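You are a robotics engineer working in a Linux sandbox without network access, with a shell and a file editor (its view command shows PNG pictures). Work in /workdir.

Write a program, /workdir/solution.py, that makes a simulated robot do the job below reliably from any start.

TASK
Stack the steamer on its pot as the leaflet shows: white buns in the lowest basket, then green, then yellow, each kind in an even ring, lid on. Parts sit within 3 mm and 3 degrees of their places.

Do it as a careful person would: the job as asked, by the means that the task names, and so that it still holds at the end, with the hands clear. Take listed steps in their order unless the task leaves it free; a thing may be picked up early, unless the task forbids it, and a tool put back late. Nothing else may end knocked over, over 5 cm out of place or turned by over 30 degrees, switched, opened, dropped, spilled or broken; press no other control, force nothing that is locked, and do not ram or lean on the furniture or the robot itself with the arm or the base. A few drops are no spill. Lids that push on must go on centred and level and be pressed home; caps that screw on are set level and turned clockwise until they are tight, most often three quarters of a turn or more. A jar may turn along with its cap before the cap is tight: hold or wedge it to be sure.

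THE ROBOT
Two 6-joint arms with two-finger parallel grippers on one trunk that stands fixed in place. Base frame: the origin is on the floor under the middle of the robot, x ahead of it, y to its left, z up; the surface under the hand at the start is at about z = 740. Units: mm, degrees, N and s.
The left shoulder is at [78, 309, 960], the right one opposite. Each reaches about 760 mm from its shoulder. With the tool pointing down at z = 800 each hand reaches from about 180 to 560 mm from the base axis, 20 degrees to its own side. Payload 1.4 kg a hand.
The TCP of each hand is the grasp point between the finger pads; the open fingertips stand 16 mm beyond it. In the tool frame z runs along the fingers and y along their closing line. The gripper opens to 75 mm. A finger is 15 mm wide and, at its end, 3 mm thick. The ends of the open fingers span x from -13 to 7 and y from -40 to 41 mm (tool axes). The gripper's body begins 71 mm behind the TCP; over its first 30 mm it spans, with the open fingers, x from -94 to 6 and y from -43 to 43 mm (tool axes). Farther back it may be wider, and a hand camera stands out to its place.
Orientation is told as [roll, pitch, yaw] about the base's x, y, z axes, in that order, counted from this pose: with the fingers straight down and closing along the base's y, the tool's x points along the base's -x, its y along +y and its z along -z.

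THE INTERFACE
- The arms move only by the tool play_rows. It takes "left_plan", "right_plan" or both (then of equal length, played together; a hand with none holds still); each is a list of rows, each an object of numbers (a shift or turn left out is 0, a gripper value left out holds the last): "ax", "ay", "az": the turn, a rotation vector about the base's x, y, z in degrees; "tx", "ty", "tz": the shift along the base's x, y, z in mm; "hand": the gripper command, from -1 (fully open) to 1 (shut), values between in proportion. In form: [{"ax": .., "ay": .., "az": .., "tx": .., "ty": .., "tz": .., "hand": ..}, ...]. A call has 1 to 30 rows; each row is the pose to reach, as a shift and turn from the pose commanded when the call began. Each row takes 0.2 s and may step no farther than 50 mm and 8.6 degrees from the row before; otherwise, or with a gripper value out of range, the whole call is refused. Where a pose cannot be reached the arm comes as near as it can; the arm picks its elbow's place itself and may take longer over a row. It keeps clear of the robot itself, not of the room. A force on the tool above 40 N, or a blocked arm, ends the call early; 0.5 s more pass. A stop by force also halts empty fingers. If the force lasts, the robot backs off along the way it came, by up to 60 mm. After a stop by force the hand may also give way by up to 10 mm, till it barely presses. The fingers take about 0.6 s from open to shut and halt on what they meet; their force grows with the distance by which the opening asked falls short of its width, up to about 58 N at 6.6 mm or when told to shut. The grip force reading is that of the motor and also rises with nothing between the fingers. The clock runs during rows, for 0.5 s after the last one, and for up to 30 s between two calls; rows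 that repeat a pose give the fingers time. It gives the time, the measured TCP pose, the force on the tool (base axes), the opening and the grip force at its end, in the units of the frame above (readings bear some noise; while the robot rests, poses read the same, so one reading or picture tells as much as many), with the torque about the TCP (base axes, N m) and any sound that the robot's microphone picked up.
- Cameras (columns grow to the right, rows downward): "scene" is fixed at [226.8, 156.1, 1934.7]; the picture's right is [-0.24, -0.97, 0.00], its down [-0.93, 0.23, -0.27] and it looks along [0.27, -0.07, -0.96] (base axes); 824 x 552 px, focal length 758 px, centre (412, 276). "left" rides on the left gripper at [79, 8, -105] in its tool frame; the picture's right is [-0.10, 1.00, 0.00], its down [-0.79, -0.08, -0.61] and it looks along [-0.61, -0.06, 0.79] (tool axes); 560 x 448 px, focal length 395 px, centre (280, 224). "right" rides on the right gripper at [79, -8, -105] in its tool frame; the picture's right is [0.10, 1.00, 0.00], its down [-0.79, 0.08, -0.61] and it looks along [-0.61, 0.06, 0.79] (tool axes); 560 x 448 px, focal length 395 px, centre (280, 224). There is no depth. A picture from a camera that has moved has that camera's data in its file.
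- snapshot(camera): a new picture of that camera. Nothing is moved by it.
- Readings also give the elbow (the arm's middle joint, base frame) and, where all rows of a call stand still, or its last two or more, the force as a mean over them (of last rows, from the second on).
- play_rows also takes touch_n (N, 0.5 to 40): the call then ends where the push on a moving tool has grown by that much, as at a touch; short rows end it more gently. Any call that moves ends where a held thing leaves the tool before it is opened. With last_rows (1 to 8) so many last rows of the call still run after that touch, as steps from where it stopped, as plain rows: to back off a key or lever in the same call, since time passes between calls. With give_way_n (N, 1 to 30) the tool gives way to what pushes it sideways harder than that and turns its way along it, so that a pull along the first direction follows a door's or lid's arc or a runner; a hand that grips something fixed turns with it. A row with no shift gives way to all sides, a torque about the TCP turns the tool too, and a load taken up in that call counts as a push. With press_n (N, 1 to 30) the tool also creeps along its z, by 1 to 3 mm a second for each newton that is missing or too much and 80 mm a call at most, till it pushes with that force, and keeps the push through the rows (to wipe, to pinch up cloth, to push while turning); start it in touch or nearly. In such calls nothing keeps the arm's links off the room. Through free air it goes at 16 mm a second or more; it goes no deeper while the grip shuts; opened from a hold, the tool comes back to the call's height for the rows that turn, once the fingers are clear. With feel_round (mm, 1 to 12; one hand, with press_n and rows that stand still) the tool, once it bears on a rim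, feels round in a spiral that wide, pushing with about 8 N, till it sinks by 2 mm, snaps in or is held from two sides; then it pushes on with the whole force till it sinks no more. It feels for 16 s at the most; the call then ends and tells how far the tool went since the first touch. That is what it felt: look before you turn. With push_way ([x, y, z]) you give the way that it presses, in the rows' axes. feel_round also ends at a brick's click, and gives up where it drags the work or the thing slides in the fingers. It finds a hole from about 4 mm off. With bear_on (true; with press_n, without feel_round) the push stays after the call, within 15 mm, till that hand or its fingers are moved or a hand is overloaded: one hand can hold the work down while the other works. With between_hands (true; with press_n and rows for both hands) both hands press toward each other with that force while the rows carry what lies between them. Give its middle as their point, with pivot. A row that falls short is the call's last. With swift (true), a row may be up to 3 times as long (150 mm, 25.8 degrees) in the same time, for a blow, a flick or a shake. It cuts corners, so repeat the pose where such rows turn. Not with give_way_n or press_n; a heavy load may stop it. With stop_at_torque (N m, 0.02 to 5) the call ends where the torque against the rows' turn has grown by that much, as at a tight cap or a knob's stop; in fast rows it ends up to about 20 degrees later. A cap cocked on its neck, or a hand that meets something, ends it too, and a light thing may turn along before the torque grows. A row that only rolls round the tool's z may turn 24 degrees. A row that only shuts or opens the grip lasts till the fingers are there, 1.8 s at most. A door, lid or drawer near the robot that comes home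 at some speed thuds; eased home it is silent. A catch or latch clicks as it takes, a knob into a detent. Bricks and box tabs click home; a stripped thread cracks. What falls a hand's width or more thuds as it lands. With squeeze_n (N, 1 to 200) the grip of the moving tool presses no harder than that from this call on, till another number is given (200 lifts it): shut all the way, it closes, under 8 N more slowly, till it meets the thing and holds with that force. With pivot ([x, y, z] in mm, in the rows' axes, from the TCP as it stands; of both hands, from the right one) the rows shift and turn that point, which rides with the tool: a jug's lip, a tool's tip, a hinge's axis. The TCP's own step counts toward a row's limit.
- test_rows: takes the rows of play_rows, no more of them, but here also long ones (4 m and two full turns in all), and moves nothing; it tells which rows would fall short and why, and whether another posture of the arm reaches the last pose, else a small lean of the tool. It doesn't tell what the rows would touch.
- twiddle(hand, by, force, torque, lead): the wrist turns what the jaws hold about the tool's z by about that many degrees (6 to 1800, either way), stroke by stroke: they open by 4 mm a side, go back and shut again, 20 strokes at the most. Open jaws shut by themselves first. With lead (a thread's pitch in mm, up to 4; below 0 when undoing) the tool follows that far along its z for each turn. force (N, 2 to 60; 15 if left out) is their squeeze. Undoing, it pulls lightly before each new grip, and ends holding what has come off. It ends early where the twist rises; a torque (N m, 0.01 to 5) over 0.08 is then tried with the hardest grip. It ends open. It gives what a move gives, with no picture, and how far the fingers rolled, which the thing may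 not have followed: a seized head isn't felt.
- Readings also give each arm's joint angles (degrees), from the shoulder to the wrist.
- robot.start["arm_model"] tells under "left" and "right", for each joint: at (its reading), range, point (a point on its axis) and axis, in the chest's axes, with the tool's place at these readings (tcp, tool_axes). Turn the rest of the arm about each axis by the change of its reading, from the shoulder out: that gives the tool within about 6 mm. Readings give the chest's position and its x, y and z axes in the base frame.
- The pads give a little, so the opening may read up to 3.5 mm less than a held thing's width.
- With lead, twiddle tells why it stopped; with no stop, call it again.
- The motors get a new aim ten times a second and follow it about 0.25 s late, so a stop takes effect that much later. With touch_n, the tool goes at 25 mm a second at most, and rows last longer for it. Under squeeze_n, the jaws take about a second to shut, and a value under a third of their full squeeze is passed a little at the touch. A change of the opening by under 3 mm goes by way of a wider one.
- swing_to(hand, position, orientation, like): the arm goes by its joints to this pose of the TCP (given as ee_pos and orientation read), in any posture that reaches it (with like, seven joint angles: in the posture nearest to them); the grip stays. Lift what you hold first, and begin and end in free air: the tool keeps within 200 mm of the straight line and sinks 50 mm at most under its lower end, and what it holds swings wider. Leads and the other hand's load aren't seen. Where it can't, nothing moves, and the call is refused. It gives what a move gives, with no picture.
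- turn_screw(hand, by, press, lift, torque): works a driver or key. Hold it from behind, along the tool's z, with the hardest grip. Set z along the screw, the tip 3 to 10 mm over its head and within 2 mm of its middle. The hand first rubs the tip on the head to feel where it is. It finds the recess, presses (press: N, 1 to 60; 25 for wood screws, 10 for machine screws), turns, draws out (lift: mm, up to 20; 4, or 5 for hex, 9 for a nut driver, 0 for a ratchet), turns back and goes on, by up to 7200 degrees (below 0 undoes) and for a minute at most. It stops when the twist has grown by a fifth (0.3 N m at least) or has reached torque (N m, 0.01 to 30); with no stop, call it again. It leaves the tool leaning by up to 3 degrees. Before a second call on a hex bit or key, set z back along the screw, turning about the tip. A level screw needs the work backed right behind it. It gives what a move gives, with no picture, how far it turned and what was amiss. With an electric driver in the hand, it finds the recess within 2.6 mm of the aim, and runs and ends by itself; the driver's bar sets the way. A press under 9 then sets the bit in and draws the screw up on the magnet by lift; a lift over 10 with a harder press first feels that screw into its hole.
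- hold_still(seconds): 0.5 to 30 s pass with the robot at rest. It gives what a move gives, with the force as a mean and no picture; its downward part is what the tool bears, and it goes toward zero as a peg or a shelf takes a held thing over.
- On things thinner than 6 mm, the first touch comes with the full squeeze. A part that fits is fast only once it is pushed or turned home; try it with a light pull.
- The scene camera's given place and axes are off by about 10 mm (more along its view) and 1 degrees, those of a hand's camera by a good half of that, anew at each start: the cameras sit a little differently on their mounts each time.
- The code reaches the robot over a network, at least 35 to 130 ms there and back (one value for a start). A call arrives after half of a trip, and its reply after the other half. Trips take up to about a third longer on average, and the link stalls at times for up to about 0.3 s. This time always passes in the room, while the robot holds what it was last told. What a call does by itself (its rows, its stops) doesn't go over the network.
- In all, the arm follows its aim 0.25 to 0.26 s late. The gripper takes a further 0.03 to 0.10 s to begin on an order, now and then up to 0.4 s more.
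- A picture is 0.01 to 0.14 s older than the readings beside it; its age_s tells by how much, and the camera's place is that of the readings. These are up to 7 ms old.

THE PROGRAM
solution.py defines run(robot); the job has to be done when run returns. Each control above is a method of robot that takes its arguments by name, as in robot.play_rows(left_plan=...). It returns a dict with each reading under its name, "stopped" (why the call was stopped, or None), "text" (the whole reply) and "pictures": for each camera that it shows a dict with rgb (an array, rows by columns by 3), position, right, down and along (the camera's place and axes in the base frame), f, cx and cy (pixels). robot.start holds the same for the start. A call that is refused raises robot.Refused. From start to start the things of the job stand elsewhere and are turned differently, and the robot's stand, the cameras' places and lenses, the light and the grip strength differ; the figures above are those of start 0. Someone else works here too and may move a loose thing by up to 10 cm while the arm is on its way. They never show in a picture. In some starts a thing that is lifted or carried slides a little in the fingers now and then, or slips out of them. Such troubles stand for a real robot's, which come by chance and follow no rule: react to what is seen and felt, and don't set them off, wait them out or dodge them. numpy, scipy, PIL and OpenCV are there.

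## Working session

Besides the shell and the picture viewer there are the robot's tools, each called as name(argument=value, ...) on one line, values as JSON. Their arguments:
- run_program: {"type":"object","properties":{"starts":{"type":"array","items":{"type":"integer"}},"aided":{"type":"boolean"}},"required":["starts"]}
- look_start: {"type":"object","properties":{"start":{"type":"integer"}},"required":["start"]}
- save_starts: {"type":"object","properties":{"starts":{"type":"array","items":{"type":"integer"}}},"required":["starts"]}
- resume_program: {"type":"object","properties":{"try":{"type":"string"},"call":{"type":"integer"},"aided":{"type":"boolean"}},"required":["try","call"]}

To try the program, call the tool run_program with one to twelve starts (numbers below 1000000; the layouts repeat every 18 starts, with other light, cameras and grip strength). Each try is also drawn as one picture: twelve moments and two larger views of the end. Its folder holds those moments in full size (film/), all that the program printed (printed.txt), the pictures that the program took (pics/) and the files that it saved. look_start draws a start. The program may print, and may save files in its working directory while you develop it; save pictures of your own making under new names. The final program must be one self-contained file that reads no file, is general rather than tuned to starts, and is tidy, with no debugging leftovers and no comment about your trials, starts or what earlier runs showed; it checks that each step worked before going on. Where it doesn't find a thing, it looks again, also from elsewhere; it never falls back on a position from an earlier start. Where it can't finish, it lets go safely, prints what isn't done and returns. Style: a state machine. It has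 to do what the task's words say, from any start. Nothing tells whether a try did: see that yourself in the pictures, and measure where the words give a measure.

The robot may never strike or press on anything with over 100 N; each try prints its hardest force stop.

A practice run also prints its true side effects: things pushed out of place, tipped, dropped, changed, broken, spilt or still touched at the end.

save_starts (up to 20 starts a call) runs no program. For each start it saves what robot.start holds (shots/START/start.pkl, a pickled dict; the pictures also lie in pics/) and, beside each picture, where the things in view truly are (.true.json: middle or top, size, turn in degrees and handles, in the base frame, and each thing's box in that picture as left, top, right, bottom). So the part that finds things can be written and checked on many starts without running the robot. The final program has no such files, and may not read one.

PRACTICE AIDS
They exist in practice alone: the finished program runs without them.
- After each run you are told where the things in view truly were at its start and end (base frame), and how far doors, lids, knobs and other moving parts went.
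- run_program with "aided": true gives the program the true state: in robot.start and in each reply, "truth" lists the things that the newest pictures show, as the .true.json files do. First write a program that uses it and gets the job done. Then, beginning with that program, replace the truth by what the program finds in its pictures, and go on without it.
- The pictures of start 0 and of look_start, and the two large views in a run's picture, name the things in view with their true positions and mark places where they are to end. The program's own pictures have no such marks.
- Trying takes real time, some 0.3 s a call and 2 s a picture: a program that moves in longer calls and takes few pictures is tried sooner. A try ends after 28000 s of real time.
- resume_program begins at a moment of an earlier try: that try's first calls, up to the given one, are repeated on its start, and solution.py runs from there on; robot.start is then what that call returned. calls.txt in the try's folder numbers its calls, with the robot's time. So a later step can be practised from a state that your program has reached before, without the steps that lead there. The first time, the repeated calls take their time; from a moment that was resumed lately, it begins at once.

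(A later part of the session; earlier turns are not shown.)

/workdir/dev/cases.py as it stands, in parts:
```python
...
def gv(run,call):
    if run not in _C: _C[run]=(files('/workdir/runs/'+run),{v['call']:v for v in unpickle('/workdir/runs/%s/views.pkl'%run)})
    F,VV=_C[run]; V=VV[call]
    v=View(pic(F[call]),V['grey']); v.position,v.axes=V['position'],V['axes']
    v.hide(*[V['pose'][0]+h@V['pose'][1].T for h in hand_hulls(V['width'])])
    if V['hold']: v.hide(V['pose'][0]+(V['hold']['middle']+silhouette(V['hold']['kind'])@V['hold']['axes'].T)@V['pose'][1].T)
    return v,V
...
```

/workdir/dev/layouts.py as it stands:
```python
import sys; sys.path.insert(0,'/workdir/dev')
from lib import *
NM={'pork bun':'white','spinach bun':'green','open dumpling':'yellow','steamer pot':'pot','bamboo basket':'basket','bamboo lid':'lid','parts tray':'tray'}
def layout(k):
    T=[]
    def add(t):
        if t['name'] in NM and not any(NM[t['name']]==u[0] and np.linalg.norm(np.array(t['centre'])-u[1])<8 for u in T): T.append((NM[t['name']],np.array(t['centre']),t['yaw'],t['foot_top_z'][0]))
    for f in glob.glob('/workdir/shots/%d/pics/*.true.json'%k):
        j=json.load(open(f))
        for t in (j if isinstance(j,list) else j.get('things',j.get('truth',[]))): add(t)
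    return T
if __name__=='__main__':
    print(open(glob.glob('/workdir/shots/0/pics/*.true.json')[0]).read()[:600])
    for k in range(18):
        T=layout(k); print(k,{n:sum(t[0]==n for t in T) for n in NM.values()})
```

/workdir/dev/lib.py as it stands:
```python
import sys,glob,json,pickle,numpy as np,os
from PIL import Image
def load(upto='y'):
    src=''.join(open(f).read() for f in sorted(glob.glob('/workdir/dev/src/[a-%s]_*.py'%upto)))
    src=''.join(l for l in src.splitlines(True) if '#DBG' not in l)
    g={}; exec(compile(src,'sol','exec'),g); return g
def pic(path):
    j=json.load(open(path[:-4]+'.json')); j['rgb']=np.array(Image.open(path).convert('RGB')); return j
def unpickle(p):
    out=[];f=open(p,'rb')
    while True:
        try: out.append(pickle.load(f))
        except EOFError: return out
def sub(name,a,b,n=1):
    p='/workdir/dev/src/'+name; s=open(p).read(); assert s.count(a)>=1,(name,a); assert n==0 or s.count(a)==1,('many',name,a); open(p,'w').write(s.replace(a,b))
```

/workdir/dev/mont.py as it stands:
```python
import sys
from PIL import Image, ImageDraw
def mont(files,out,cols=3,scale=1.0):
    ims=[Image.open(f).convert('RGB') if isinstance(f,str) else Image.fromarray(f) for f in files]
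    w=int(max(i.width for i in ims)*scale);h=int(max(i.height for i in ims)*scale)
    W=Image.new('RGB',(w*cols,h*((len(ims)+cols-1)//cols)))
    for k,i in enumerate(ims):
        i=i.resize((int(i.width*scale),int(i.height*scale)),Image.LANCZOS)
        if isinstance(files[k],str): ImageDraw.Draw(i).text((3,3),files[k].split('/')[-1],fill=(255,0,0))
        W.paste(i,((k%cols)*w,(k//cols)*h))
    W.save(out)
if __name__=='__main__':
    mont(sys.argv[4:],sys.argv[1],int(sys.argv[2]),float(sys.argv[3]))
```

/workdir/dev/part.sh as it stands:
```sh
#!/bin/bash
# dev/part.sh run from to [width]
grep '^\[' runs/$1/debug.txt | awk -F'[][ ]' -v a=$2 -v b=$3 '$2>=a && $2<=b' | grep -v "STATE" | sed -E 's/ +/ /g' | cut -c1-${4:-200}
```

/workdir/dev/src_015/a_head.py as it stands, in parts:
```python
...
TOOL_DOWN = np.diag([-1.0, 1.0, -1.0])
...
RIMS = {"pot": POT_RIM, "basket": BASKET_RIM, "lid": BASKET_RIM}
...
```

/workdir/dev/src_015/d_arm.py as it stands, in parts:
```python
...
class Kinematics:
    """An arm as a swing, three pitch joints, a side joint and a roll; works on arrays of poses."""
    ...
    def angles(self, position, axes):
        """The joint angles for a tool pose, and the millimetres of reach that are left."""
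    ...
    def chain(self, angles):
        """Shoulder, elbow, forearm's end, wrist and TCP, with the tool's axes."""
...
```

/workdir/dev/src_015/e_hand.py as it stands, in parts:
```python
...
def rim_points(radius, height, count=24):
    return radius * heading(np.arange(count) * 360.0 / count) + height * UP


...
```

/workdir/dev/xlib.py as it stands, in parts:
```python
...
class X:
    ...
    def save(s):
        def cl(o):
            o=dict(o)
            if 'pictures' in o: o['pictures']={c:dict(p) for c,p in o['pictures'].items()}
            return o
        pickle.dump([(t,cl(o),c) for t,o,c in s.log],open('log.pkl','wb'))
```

```bash
cd /workdir && dev/part.sh 015_start48 560 580 210; dev/part.sh 015_start40 680 695 210
```

```text
[560 967 179] slide [ 0.9 -1. -7.1] [-0.2 -0. -0. ] err [-0.5 -0.8 -0.1] lag [ 0.5 -0.8 -0.9]
[561 968 179] slide [0.4 0.6 0.1] [-0.1 0. 0.1] err [-0.2 -0.1 0.1] lag [ 0.6 -0.8 -1. ]
[561 968 179] set down [521.2 56.7 887.1] (-54 40 -7) w 32.2 11.7 F [-0.3, 0.3, 0.7] lag [ 0.6 -0.8 -1. ] [-0.2 -0.1 0.1] ('held', [523.1, 51.1, 879.4])
[562 969 179] released [521.7 56.3 886.2] (-54 40 -7) w 40.1 0.0 F [-0.8, -0.7, -0.2] lag [ 0.1 -0.4 -0.2] ('held', [523.6, 50.6, 878.6])
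[563 970 179] slide [-0.5 0.5 12.8] [ 0.3 -0.2 0.1] err [-0.1 0.9 -7.7] lag [ 0.2 -1.3 7.6]
[564 971 179] slide [-0. -0.5 48.8] [ 0. -0.7 -0.4] err [ 0.2 -1. 1.1] lag [ 0. -0.4 6.5]
[567 977 181] look left [492. 100. 996.] (-129 -8 12) jump [ 0.2 -0.7 0.5] [-0.1 -0.1 0. ] bygggg
[567 977 181] truth ('b', [512.0, 91.0, 909.0, -90.0], [0.7, -3.8, -0.7], -1.2) ('g', [479.0, 68.0, 879.0, -88.0], [0.9, -3.9, -0.5]) ('g', [481.0, 115.0, 879.0, -174.0], [1.6, -3.2, -0.5]) ('g', [524.0, 56.0, 
[567 977 181] CHECK green [[-0.9, -1.7, 0.2], [1.0, 1.1, 0.2], [0.5, 1.0, 0.1], [0.6, -0.6, 0.5]]
[568 1002 198] CHOSEN right green [472.1 -44.5 757.7] tool (102 20 -7) goal [292. -64. 753.] None
[572 1012 200] look right [479. -45. 822.] (103 21 -9) jump [-0.4 -0.2 -0.1] [-0.1 -0.1 -0.1] yg
[573 1014 200] CUT lag 45.582421906545406
[573 1014 200] slide [ -7. -3.6 -34.5] [-1.3 1.6 -0.3] err [15. 10. 28.6] lag [-23.1 -13.2 -37. ]
[574 1015 200] CUT lag 97.00261205799099
[574 1015 200] slide [-15.3 -10.1 -41.1] [-3.6 4.1 -0. ] err [29.3 24.5 34. ] lag [-52.5 -38.3 -72. ]
[575 1017 200] CUT right stopped in row 4 (right hand): the arm was blocked (hand on something outside); the commanded pose is now the measured one [] 167.41042418083077
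[575 1017 200] slide [-29.5 -25.1 -43. ] [-6.6 5.8 -0.9] err [41.6 35.4 43.3] lag [0. 0. 0.]
[576 1018 200] slide [-31.2 -27.1 -33.5] [-7.4 5.5 -1.4] err [4.8 6.4 6.8] lag [5.7 2.5 4.2]
[577 1019 200] slide [-3.6 -4.9 -5.2] [-0.6 0.6 -0. ] err [-2.9 -1. -2.8] lag [9.8 5.1 8.8]
[577 1019 200] before grip [469. -49.3 764.6] (102 20 -6) w 50.4 0.0 F [1.5, 0.7, 1.0] lag [9.8 5.1 8.8] [-2.9 -1. -2.8]
[578 1022 200] gripped [467.4 -50.7 762.6] (101 19 -6) w 30.9 8.1 F [0.3, -0.6, -0.1] lag [11.4 6.5 10.8] ('held', [467.7, -45.4, 756.9])
[579 1023 200] slide [ 0.2 -0.3 39.9] [-0. 0. 0.] err [-1.5 -1.6 -6. ] lag [12.9 8.1 16.9]
[579 1023 201] set-down yaw 312.0 clear 0.9 tool (53 19 -6)
[680 1159 216] released [429.2 52.7 932.5] (42 40 -0) w 39.2 0.0 F [1.5, -1.8, 0.6] lag [-1.1 -0.7 3.5] ('held', [434.2, 57.3, 926.4])
[681 1160 216] slide [ 0.1 0.2 12.6] [-0.1 -0.1 0. ] err [-1.3 0.3 -3. ] lag [ 0.2 -1. 6.5]
[682 1161 216] slide [ 1.3 0.1 44. ] [-0.1 -0.1 0.1] err [-1.4 0.9 1.7] lag [ 1.6 -1.8 4.9]
[685 1166 218] look left [ 417. 40. 1036.] (70 -7 -12) jump [0.4 0.3 0.3] [ 0. -0.1 0. ] byy
[685 1166 218] truth ('b', [430.0, 28.0, 956.0, -90.0], [3.2, -5.4, -0.7], -1.2)
[685 1166 218] CHECK yellow [[0.5, -0.5, -0.6], [-0.3, 0.6, 0.3]]
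[685 1166 218] CHOSEN left yellow [210.3 -3.6 752.5] tool (-138 53 -0) goal [432.6 -12.5 925.3] None
[688 1186 220] CUT lag 58.01666356569649
[688 1186 220] TROUBLE the arm was stopped on its way 
[689 1186 220] CUT lag 48.79105075146444
[689 1186 220] slide [ 0.1 0.1 15.1] [0. 0. 0.] err [ -1.8 1.5 -13. ] lag [-35.4 24.4 -23.1]
[689 1186 221] CHOSEN left yellow [210.3 -3.6 752.5] tool (-138 53 -0) goal [432.6 -12.5 925.3] None
[691 1190 221] CUT lag 57.740707680068915
[691 1190 221] TROUBLE the arm was stopped on its way 
[692 1191 221] CUT lag 48.69346556095928
[692 1191 221] slide [ 0.1 0.1 15.1] [0. 0. 0.] err [ -1.1 0.5 -14. ] lag [-34.2 25.6 -23.4]
[692 1191 224] route score -inf
[692 1191 224] TROUBLE no clear way for the arm 
[693 1195 224] CUT lag 32.640714371011995
[693 1195 224] slide [ 0.1 0.1 15.1] [0. 0. 0.] err [-10.5 6.4 -11.6] lag [-23.4 19.4 -11.8]
[693 1195 227] route score -inf
[693 1195 227] TROUBLE no clear way for the arm 
[694 1199 227] slide [ 0.1 0.1 15.1] [0. 0. 0.] err [-14.1 12.6 -8.9] lag [-8.8 7.1 -2.9]
```

```bash
cd /workdir && cat dev/ctx.py | head -40; head -30 dev/show.py; cat > dev/t30.py <<'E'
from cases import *
import sys
run,call=sys.argv[1],int(sys.argv[2])
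v,V=gv(run,call)
print(V['pose'][0].round(1),V['angles'].round(1),V['mount'][0].round(1))
for t in V['things']:
    if t[0] in RIMS: print(t[0],t[1].round(1),t[4])
top=[t for t in V['things'] if t[4]][0]
p,R=V['pose']
for name,q in dict(c1=(-94,43,-71),c2=(-94,-43,-71),c3=(-94,43,-101),c4=(-94,-43,-101),m=(-94,0,-71),f=(-81,25,-58),f2=(-81,-25,-58),cam=V['mount'][0]).items():
    w=p+R@np.array(q,float); print(name,w.round(0),'r',np.hypot(*(w-top[1])[:2]).round(1),'above',(w[2]-top[1][2]).round(1))
E
cd dev && python3 t30.py 015_start48 572
```

```text
"""ctx.py pattern runs... : for each matching log line, the last CHOSEN and the looks since"""
import sys,re
pat=sys.argv[1]
for r in sys.argv[2:]:
    ch=None; looks=[]
    for l in open('/workdir/runs/%s/debug.txt'%r):
        if 'CHOSEN' in l: ch=l; looks=[]
        if ' look ' in l: looks.append(l.split()[0][1:]+':'+l.split()[-1][:12].replace(']','-'))
        if re.search(pat,l): print(r[-2:],l.split()[0][1:],re.sub(r' +',' ',ch.split('CHOSEN')[1].split('goal')[0]),' '.join(looks[:4]))
"""python3 dev/show.py run cols scale call call ... : pictures with the believed things drawn"""
import sys; sys.path.insert(0,'/workdir/dev')
from lib import *
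from mont import mont
import cv2
G=load(); globals().update({k:v for k,v in G.items() if k[0]!='_'})
def files(folder):
    calls=unpickle(folder+'/calls.pkl')
    fs=sorted((f for f in glob.glob(folder+'/pics/*.png') if not os.path.basename(f).startswith('000')),key=lambda f:int(os.path.basename(f).split('_')[0]))
    return dict(zip([i for i,c in enumerate(calls) if c[0]=='snapshot'],fs))
def getview(folder,call,mask=True):
    F=files(folder); V={v['call']:v for v in unpickle(folder+'/views.pkl')}[call]
    v=View(pic(F[call]),V['grey']); v.position,v.axes=V['position'],V['axes']
    if mask: v.hide(*[V['pose'][0]+h@V['pose'][1].T for h in hand_hulls(V['width'])])
    return v,V
def dots(im,px,col,r=1):
    for p in px:
        if abs(p).max()<5000: cv2.circle(im,(int(p[0]*16),int(p[1]*16)),r*16,col,-1,cv2.LINE_AA,4)
def draw(folder,call,marks=True):
    v,V=getview(folder,call); im=v.rgb.astype(np.uint8).copy()
    T=list(V['things'])
    if V['hold']: T.append((V['hold']['kind'],V['pose'][0]+V['pose'][1]@V['hold']['middle'],0,V['pose'][1]@V['hold']['axes'][:,2],False))
    for k,m,y,a,st in T if marks else []:
        f=Fit(m,a)
        if (m-v.position)@v.axes[:,2]<20: continue
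        if k in OUTLINES: dots(im,v.project(bun_contour(v,k,f,24)[0]),(255,0,0))
        else:
            for r in RIMS.get(k,(70,)):
                P=circle(v,f,r)[0]; dots(im,v.project(P[(P-v.position)@v.axes[:,2]>5]),(0,0,255))
    cv2.putText(im,str(call),(5,20),0,0.7,(255,0,0),2)
[479.1 -44.6 821.9] [ 31.1  43.7  66.4  52.8 -15.9 -65.1] [ 72.   -8.4 -99.9]
basket [575.7 295.9 797.4] False
lid [570.5 464.1 767.9] False
basket [512.7  87.2 908.3] True
c1 [412.   7. 915.] r 128.6 above 6.7
c2 [496.  21. 927.] r 68.0 above 19.0
c3 [410.  -5. 943.] r 137.6 above 34.4
c4 [494.  10. 955.] r 79.6 above 46.6
m [454.  14. 921.] r 93.7 above 12.8
f [434.   3. 901.] r 115.7 above -7.4
f2 [482.  11. 908.] r 81.8 above -0.3
cam [ 496. -147.  889.] r 234.5 above -19.0
```

```bash
cd /workdir/dev && cat > t31.py <<'E'
from cases import *
run=sys.argv[1]; C=unpickle('/workdir/runs/%s/calls.pkl'%run); VV=unpickle('/workdir/runs/%s/views.pkl'%run)
S=C[0][2]
for call in map(int,sys.argv[2].split(',')):
    n,k,o=C[call]; name='left' if 'left_plan' in k else 'right'
    K=Kinematics(S['arm_model'][name],np.array(S['chest position']))
    V=[v for v in VV if v['call']<=call and v['hand']==name][-1]
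    rd=np.array(o[name+'_ee_pos']),Rotation.from_euler('xyz',o[name+'_orientation'],degrees=True).as_matrix()@TOOL_DOWN
    a=K.angles(*rd)[0]
    # joint offsets from the last view
    off=K.angles(*V['pose'])[0]-V['angles']
    P,R=K.chain(a+off)
    top=[t for t in V['things'] if t[4]][0]
    print(call,name,'ang',a.round(0),'off',off.round(1),'top',top[1].round(0)); print('  chain',P.round(0).tolist())
    print('  ',[l[:200] for l in o['text'].splitlines() if 'lean' in l and 'so far' not in l], o[name+'_wrist_force'],o[name+'_moment'])
    rim=top[1]+rim_points(70,0,90)
    for i,nm in enumerate(('upper','fore','last','tool')):
        A,B=P[i],(P[i+1] if i<3 else P[3]+75*R[:,2])
        t=np.clip((rim-A)@(B-A)/((B-A)@(B-A)),0,1); d=np.linalg.norm(rim-A-t[:,None]*(B-A),axis=1); j=d.argmin()
        print('   ',nm,'len',np.linalg.norm(B-A).round(0),'d',d[j].round(0),'t',t[j].round(2), 'tool coords',((rim[j]-P[4])@R).round(0))
    print('   wrist in tool',((P[3]-P[4])@R).round(0),'end',((P[2]-P[4])@R).round(0))
E
python3 t31.py 015_start40 688,689,691,693,694; python3 t31.py 015_start39 651,653; grep -l "leant" ../runs/015_*/calls.pkl
```

```text
688 left ang [-43.  25. 103.  44.  53.  94.] off [-0.5  1.5 -2.2  0.6 -0.1  0.8] top [433.  23. 955.]
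  chain [[74.0, 286.0, 960.0], [159.0, 205.0, 1197.0], [304.0, 66.0, 1044.0], [312.0, 59.0, 971.0], [254.0, -33.0, 838.0]]
   ['the left forearm leant on something, up to 22 N'] [-3.0, 2.7, 10.8] [-0.4, -0.43, 0.2]
    upper len 264.0 d 339.0 t 0.61 tool coords [   5.   38. -192.]
    fore len 252.0 d 110.0 t 1.0 tool coords [  -6.   44. -177.]
    last len 74.0 d 59.0 t 1.0 tool coords [  -8.   46. -173.]
    tool len 75.0 d 59.0 t 0.0 tool coords [  -8.   46. -173.]
   wrist in tool [ -44.    0. -166.] end [-103.    4. -211.]
689 left ang [-43.  25. 103.  46.  53.  94.] off [-0.5  1.5 -2.2  0.6 -0.1  0.8] top [433.  23. 955.]
  chain [[74.0, 286.0, 960.0], [159.0, 206.0, 1197.0], [305.0, 66.0, 1046.0], [311.0, 59.0, 973.0], [252.0, -32.0, 840.0]]
   ['the left forearm leant on something, up to 19 N'] [-1.0, 0.1, 5.7] [-0.36, -0.41, 0.02]
    upper len 264.0 d 339.0 t 0.61 tool coords [   6.   38. -191.]
    fore len 252.0 d 112.0 t 1.0 tool coords [  -4.   44. -176.]
    last len 74.0 d 60.0 t 1.0 tool coords [  -6.   46. -172.]
    tool len 75.0 d 60.0 t 0.0 tool coords [  -6.   46. -172.]
   wrist in tool [ -44.    0. -166.] end [-103.    5. -211.]
691 left ang [-43.  25. 102.  46.  53.  94.] off [-0.5  1.5 -2.2  0.6 -0.1  0.8] top [433.  23. 955.]
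  chain [[74.0, 286.0, 960.0], [159.0, 204.0, 1196.0], [305.0, 64.0, 1046.0], [311.0, 58.0, 972.0], [252.0, -33.0, 839.0]]
   ['the left forearm leant on something, up to 21 N'] [-2.8, 1.5, 11.6] [-0.35, -0.33, 0.14]
    upper len 264.0 d 339.0 t 0.61 tool coords [   7.   36. -193.]
    fore len 252.0 d 111.0 t 1.0 tool coords [  -6.   45. -174.]
    last len 74.0 d 59.0 t 1.0 tool coords [  -6.   45. -174.]
    tool len 75.0 d 59.0 t 0.0 tool coords [  -6.   45. -174.]
   wrist in tool [ -44.    0. -166.] end [-103.    5. -211.]
693 left ang [-44.  24. 102.  50.  53.  94.] off [-0.5  1.5 -2.2  0.6 -0.1  0.8] top [433.  23. 955.]
  chain [[74.0, 286.0, 960.0], [156.0, 206.0, 1198.0], [303.0, 62.0, 1051.0], [306.0, 59.0, 978.0], [240.0, -26.0, 843.0]]
   ['the left forearm leant on something, up to 12 N'] [0.3, -0.7, 0.6] [-0.39, -0.42, -0.02]
    upper len 264.0 d 341.0 t 0.59 tool coords [  12.   40. -194.]
    fore len 252.0 d 117.0 t 1.0 tool coords [  -1.   49. -175.]
    last len 74.0 d 66.0 t 1.0 tool coords [  -1.   49. -175.]
    tool len 75.0 d 66.0 t 0.0 tool coords [  -1.   49. -175.]
   wrist in tool [ -44.    0. -166.] end [-103.    5. -211.]
694 left ang [-44.  23. 102.  56.  53.  94.] off [-0.5  1.5 -2.2  0.6 -0.1  0.8] top [433.  23. 955.]
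  chain [[74.0, 286.0, 960.0], [152.0, 209.0, 1200.0], [301.0, 62.0, 1059.0], [300.0, 63.0, 985.0], [226.0, -14.0, 850.0]]
   ['the left forearm leant on something, up to 7 N'] [1.5, -0.6, 0.6] [-0.15, -0.15, 0.02]
    upper len 264.0 d 344.0 t 0.57 tool coords [  16.   49. -193.]
    fore len 252.0 d 124.0 t 1.0 tool coords [   3.   58. -175.]
    last len 74.0 d 75.0 t 1.0 tool coords [   3.   58. -175.]
    tool len 75.0 d 75.0 t 0.0 tool coords [   3.   58. -175.]
   wrist in tool [ -44.    0. -166.] end [-103.    5. -211.]
651 right ang [ 51.  54.  57.  89.  14. -15.] off [ 0.9 -1.4  1.8 -2.4  2.8 -1.5] top [464.  84. 908.]
  chain [[72.0, -284.0, 960.0], [201.0, -120.0, 1121.0], [347.0, 64.0, 1030.0], [333.0, 46.0, 959.0], [326.0, -60.0, 824.0]]
   ['the right forearm leant on something, up to 8 N'] [0.4, 1.5, 2.7] [-0.04, 0.01, -0.01]
    upper len 264.0 d 338.0 t 1.0 tool coords [ -84.  -63. -115.]
    fore len 252.0 d 131.0 t 1.0 tool coords [-107.  -42. -128.]
    last len 74.0 d 84.0 t 1.0 tool coords [-100.  -47. -124.]
    tool len 75.0 d 72.0 t 0.61 tool coords [ -93.  -52. -120.]
   wrist in tool [ -44.   -0. -166.] end [ -38.  -21. -237.]
653 right ang [ 52.  61.  56.  88.  14. -15.] off [ 1.  -0.8  1.8 -2.2  2.5 -1.5] top [465.  84. 908.]
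  chain [[72.0, -284.0, 960.0], [210.0, -102.0, 1091.0], [344.0, 75.0, 972.0], [326.0, 52.0, 904.0], [312.0, -64.0, 778.0]]
   ['the right forearm leant on something, up to 9 N'] [-0.8, 0.3, 0.0] [-0.02, 0.03, 0.02]
    upper len 264.0 d 306.0 t 1.0 tool coords [ -59.  -81. -166.]
    fore len 252.0 d 81.0 t 1.0 tool coords [ -85.  -59. -183.]
    last len 74.0 d 67.0 t 0.64 tool coords [ -77.  -63. -179.]
    tool len 75.0 d 72.0 t 0.0 tool coords [ -77.  -63. -179.]
   wrist in tool [ -44.   -0. -166.] end [ -38.  -20. -237.]
../runs/015_start39/calls.pkl
../runs/015_start40/calls.pkl
```

```bash
cd /workdir && ls runs/015_start40 runs/015_start40/film; python3 -c "
from PIL import Image; import glob
for f in sorted(glob.glob('runs/015_start40/film/*'))[:3]: print(f, Image.open(f).size)"
```

```text
runs/015_start40:
calls.pkl
calls.txt
debug.txt
film
film.png
pics
printed.txt
solution.py
views.pkl
world.pkl

runs/015_start40/film:
00_0s.png
01_63s.png
02_98s.png
03_169s.png
04_247s.png
05_382s.png
06_527s.png
07_781s.png
08_915s.png
09_1126s.png
10_1316s.png
11_1578s.png
runs/015_start40/film/00_0s.png (640, 400)
runs/015_start40/film/01_63s.png (640, 400)
runs/015_start40/film/02_98s.png (640, 400)
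```

```bash
cd /workdir && python3 -c "
from PIL import Image; import glob
fs=sorted(glob.glob('runs/015_start40/film/*'))
W=Image.new('RGB',(1280,800))
for i,k in enumerate((2,4,7,9)): W.paste(Image.open(fs[k]),(640*(i%2),400*(i//2)))
W.save('/tmp/m.png')"
```

```text
(no output)
```

View /tmp/m.png

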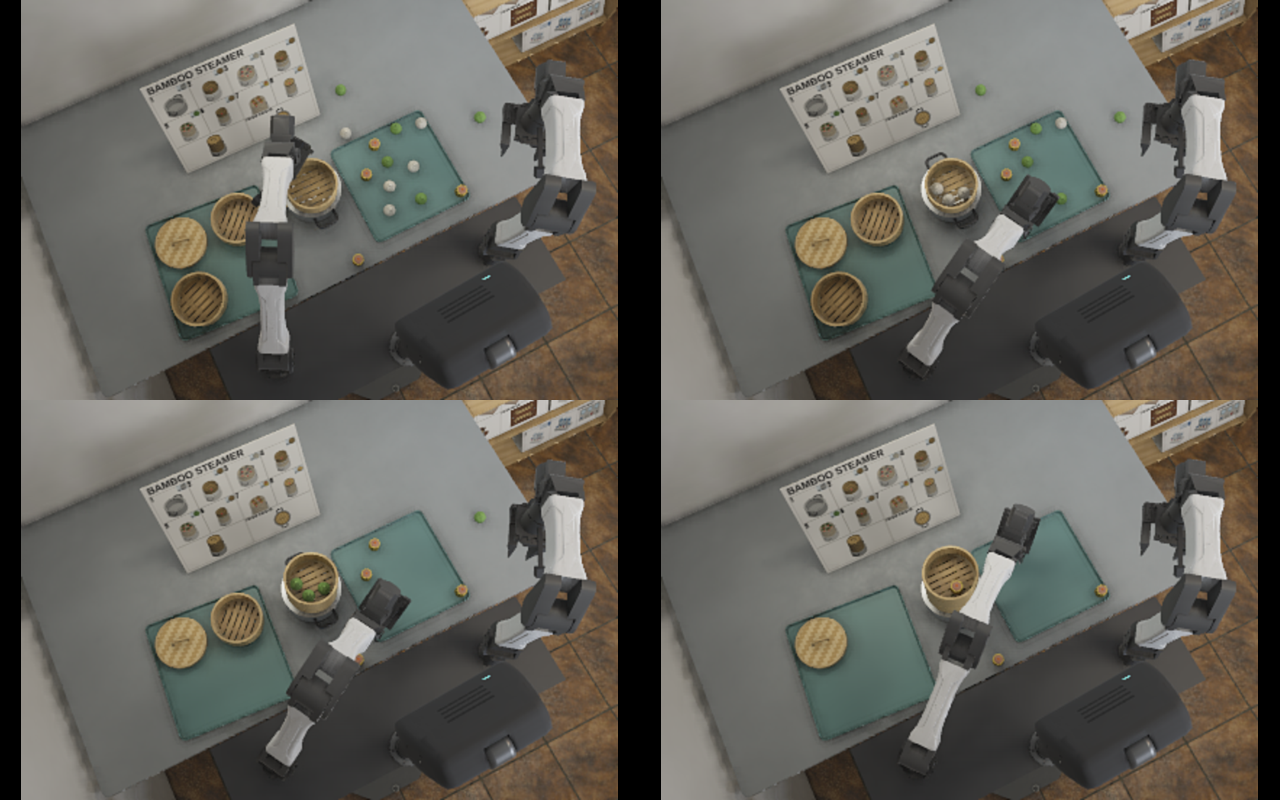

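```bash
cd /workdir/dev && ls -t *.py | head -14; for f in t21.py t22.py t23.py; do echo "== $f"; head -c 1800 $f; done; cat dry.py | head -c 6000
```

```text
t31.py
t30.py
t28.py
t27.py
t26.py
t25.py
cases.py
sh.py
ctx.py
t24.py
dry.py
t23.py
t22.py
t21.py
== t21.py
import sys; sys.path.insert(0,'/workdir/dev')
from show import *
from layouts import layout
ims=[]
for k in range(18):
    v=View(pic('shots/%d/pics/000_scene.png'%k)); T=layout(k); pot=[t for t in T if t[0]=='pot'][0]
    P=np.stack(np.broadcast_arrays(pot[1][0]+np.arange(480,-60,-2.)[:,None],pot[1][1]+np.arange(330,-330,-2.)[None],740.),-1)
    im=v.sample(v.rgb,v.project(P)).astype(np.uint8).copy()
    cv2.line(im,(0,int((480-225)/2)),(330,int((480-225)/2)),(255,0,0),1)
    for y in(-200,200): cv2.line(im,(int((330-y)/2),0),(int((330-y)/2),130),(255,0,0),1)
    cv2.putText(im,str(k),(5,20),0,0.7,(255,0,0),2); ims.append(im)
mont(ims,'/tmp/m.png',5,1.0)
== t22.py
from t15 import *
def prior(d,k=0.0):
    H=d['V']['hold']; m=H['middle'].copy(); m[1]=k*H['axes'][1,2]; return m
for k in (-7,0,4,7): score('prior k=%g'%k,lambda d:prior(d,k))
def even_contour(view,kind,fit,count=64):
    P,N=bun_contour(view,kind,fit,240); px=view.project(P)
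    L=np.r_[0,np.cumsum(np.linalg.norm(np.diff(np.vstack([px,px[:1]]),axis=0),axis=1))]
    s=np.linspace(0,L[-1],count,endpoint=False); i=np.searchsorted(L,s,side='right')-1; f=((s-L[i])/(L[i+1]-L[i]+1e-9))[:,None]
    return P[i]*(1-f)+P[(i+1)%240]*f, unit(N[i]*(1-f)+N[(i+1)%240]*f)
def held(d,m,mode,sd):
    v=d['v']; ax=d['V']['hold']['axes'][:,2]
    if mode=='old': return fit_bun(v,d['kind'],m,ax,sd)
    return fit_edges(v,Fit(m,ax),lambda f:even_contour(v,d['kind'],f),lambda p,n,r:colour_edge(v,p,n,r),(9,6,4,3),sd,0.01)
for mode in ('old','edge'):
    for d in D: d['m']=prior(d,7); d['fit']=held(d,d['m'],mode,4.0)
    S=np.array([d['fit'].support for d in D]); print(mode,'support',np.percentile(S,[0,10,25,50,75]))
    score('fit',lambda d:d['fit'].origin)
    for ps,ys,depth,lat in ((1.2,0.5,0.01,0.2),(1.2,0.5,0.03,0.2),(1.2,0.5,0.03,0.6),(1.2,1.0,0.03,0.6),(1.2,0.5,0.1,0.6),(0.8,0.5,0.02,0.6)):
        def est(d):
            f=d['fit']; m=d['m']; A=d['V']['hold']['axes']; C=A@np.diag([ps,ps,0.7])**2@A.T; C[1,:]=C[:,1]=0; C[1,1]=ys**2
            if f.support<0.4: return m
            s=f.origin-d['v'].position; N=np.linalg.inv(f.information[:3,:3]+1e-3*np.eye(3))+np.outer(s,s)*depth**2+lat**2*np.eye(3)
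            return m+C@np.linalg.solve(C+N,f.origin-m)
        score('%s %s'%(mode,(ps,ys,depth,lat)),est)
== t23.py
from t15 import *
S=[]
def est(d):
    H=d['V']['hold']; m=H['middle'].copy(); m[1]=6*H['axes'][1,2]; h=Hold(d['kind'],m,H['axes']); f=find_held_bun(d['v'],d['kind'],m,H['axes'][:,2]); S.append(f.support)
    h.measure(d['v']); 
    if np.linalg.norm(h.middle-m)>1.8: print(d['run'],d['call'],d['kind'],h.middle-m,f.origin-m,f.support)
    return h.middle
score('new',est); print(np.percentile(S,[0,10,25,50]))
# slides
rng=np.random.default_rng(0); E=[]
for d in D:
    H=d['V']['hold']; f0=find_held_bun(d['v'],d['kind'],H['middle'],H['axes'][:,2])
    m=H['middle']+H['axes'][:,2]*rng.uniform(3,8); f=find_held_bun(d['v'],d['kind'],m,H['axes'][:,2]); E.append(np.linalg.norm(f.origin-f0.origin))
print(np.sort(E).round(1))
"""python3 dev/dry.py layout [seed] [v] : whole job with a fake robot and oracle sight"""
import sys; sys.path.insert(0,'/workdir/dev')
from lib import *
from layouts import layout
import time, traceback, re
def make(verbose):
    src=''.join(open(f).read() for f in sorted(glob.glob('/workdir/dev/src/[a-y]_*.py')))
    g={}; exec(compile(src,'sol','exec'),g); return g
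def dry(k,seed=0,verbose=False,events=None,arm_sd=1.0):
    G=make(verbose); globals().update({a:b for a,b in G.items() if a[0]!='_'})
    rng=np.random.default_rng(seed*100+k); LOG=[]; N=[0,0.0]
    def dbg(*a):
        s='[%d %.0f] '%(N[0],N[1])+' '.join(str(x) for x in a); LOG.append(s)
        if verbose: print(s)
    def tool_text(axes):
        z,y,x=Rotation.from_matrix(axes@TOOL_DOWN).as_euler('ZYX',degrees=True); return '(%.0f %.0f %.0f)'%(z,-y,x)
    no=lambda *a,**k:None
    G.update(dbg=dbg,tool_text=tool_text,dbg_view=no,dbg_seen=lambda j,v,s:dbg(' look',j.hand.name,j.hand.pose[0].round(),''.join(t.kind[0] for t in s)),dbg_pose=no,dbg_world=no,dbg_hook=no,dbg_after=no,dbg_robot=lambda r:r)
    class T:
        def __init__(s,kind,m,yaw): s.kind,s.middle,s.R=kind,np.array(m,float),about(2,yaw); s.held=None
        yaw=property(lambda s:bearing(s.R[:,0])); axis=property(lambda s:s.R[:,2]); tipped=property(lambda s:s.R[2,2]<0.9)
    L=layout(k); things=[T(n,np.r_[c[:2],z+MIDDLES[n]],y+90) for n,c,y,z in L if n!='tray']
    B=np.array([t.middle for t in things if t.kind=='basket']); first=B.min(0)
    if not any(t.kind=='lid' for t in things): things.append(T('lid',np.r_[first[:2]+166,744+24],rng.uniform(-5,5)))
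    trayB=np.r_[first[:2]+64,746]; on=np.array([t.middle for t in things if t.kind in OUTLINES and t.middle[2]>755])
    trayA=trayB+[5,-524,0]
    trays=[(trayA,np.eye(3)),(trayB,np.eye(3))]
    def floor(p): return 744. if min(World.beyond_tray(p,t) for t in trays)<0 else 740.
    for t in things:
        if t.kind in OUTLINES: t.middle[2]=floor(t.middle)+13
    for kind,n,_ in LAYERS:
        while sum(t.kind==kind for t in things)<n:
            p=trayA+np.r_[rng.uniform(-230,230,2),0]
            if p[0]>200 and abs(World.beyond_tray(p,trays[0]))>28 and all(np.hypot(*(t.middle-p)[:2])>(58 if t.kind in OUTLINES else 140) for t in things): things.append(T(kind,np.r_[p[:2],floor(p)+13],0))
    pot=[t for t in things if t.kind=='pot'][0]
    start=pickle.load(open('/workdir/shots/%d/start.pkl'%k,'rb'))
    class Refused(Exception): pass
    class Arm: pass
    arms={}; worst=[99,None]
    for n in HANDS:
        a=arms[n]=Arm(); a.kin=Kinematics(start['arm_model'][n],np.array(start['chest position']))
        a.read=(np.array(start[n+'_ee_pos']),Rotation.from_euler('xyz',start[n+'_orientation'],degrees=True).as_matrix()@TOOL_DOWN); a.width=75.
        b=Belief(); a.model=ArmModel(a.kin,b,a.kin.angles(*a.read)[0]); b.mean=b.mean+arm_sd*0.6*np.linalg.cholesky(b.cov+1e-9*np.eye(24))@rng.normal(size=24)
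        v=View(start['pictures'][n]); a.given=((v.position-a.read[0])@a.read[1],a.read[1].T@v.axes); a.held=None
    def true(n): a=arms[n]; return a.model.tool(a.kin.angles(*a.read)[0])
    def under(t):
        z=floor(t.middle)
        for o in things:
            if o is not t and not o.held and o.kind in('pot','basket') and np.hypot(*(o.middle-t.middle)[:2])<60 and o.middle[2]<t.middle[2]+(40 if t.kind in OUTLINES else 0):
                z=max(z,o.middle[2]-(BASKET_DEPTH if t.kind in OUTLINES else FOOT))
        return z
    def drop(t):
        if t.axis[2]>0.62 or t.kind not in OUTLINES: t.R=about(2,t.yaw)
        t.held=None; t.middle[2]=under(t)+height_of_middle(t.kind,t.axis)
    job=[None]; grey=np.full((448,560,3),150,np.uint8)
    class Robot:
        def __init__(s): s.start=start; s.Refused=Refused
        def reply(s):
            o=dict(stopped=None,text='')
            for n,a in arms.items():
                o[n+'_ee_pos']=a.read[0]; o[n+'_orientation']=Rotation.from_matrix(a.read[1]@TOOL_DOWN).as_euler('xyz',degrees=True); o[n+'_gripper_width']=a.width
            return o
        def snapshot(s,camera):
            N[0]+=1; N[1]+=1; a=arms[camera]; ax=a.read[1]@a.given[1]
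            return dict(pictures={camera:dict(start['pictures'][camera],rgb=grey,position=a.read[0]+a.read[1]@a.given[0],right=ax[:,0],down=ax[:,1],along=ax[:,2])})
        def play_rows(s,left_plan=None,right_plan=None,**o):
            N[0]+=1; n='left' if left_plan else 'right'; a=arms[n]; rows=left_plan or right_plan; N[1]+=0.7+0.2*len(rows)
            p0,R0=a.read; last=(p0,R0); text=''
            assert 1<=len(rows)<=30
            P=[]
            for r in rows:
                p=p0+[r.get(c,0) for c in('tx','ty','tz')]; R=turn([r.get(c,0) for c in('ax','ay','az')])@R0
                if np.linalg.norm(p-last[0])>50 or np.linalg.norm(rotvec_of(R@last[1].T))>8.6: raise Refused('step too long %s %s'%(p-last[0],rotvec_of(R@last[1].T)))
                last=(p,R); ang=a.kin.angles(p,R)[0]; P.append(ang)
                if (ang<a.kin.limits[:,0]-2.2).any() or (ang>a.kin.limits[:,1]+2.2).any(): text='out of reach'; dbg('REACH',ang.round())
            a.read=last; p,R=true(n)
            if job[0]:
                W=World(); W.trays=trays; W.things=[t for t in things if not t.held and not (t.kind=='lid' and np.linalg.norm(t.middle-p)<90)]
                h=job[0].hands[n]; m=h.model; h.model=a.model
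                c=W.clearance(*h.body(np.array(P),a.width)).min() if a.width>38 or not (a.held and a.held.kind in OUTLINES) else 9; h.model=m
                if c<worst[0]: worst[:]=c,N[0]
                if c<-2.5: dbg('TOUCH',c.round(1))
            if a.held:
                a.held.middle,a.held.R=p+R@a.held.held[0],R@a.held.held[1]
                if events and len(rows)>8 and rng.random()<events:
                    t=a.held; a.held=None; a.width=0.; q=P[rng.integers(len(P))]; pp,RR=a.model.tool(q); t.middle=pp+RR@t.held[0]; t.held=None
                    for _ in range(200):
                        d=[np.hypot(*(o.mi
```

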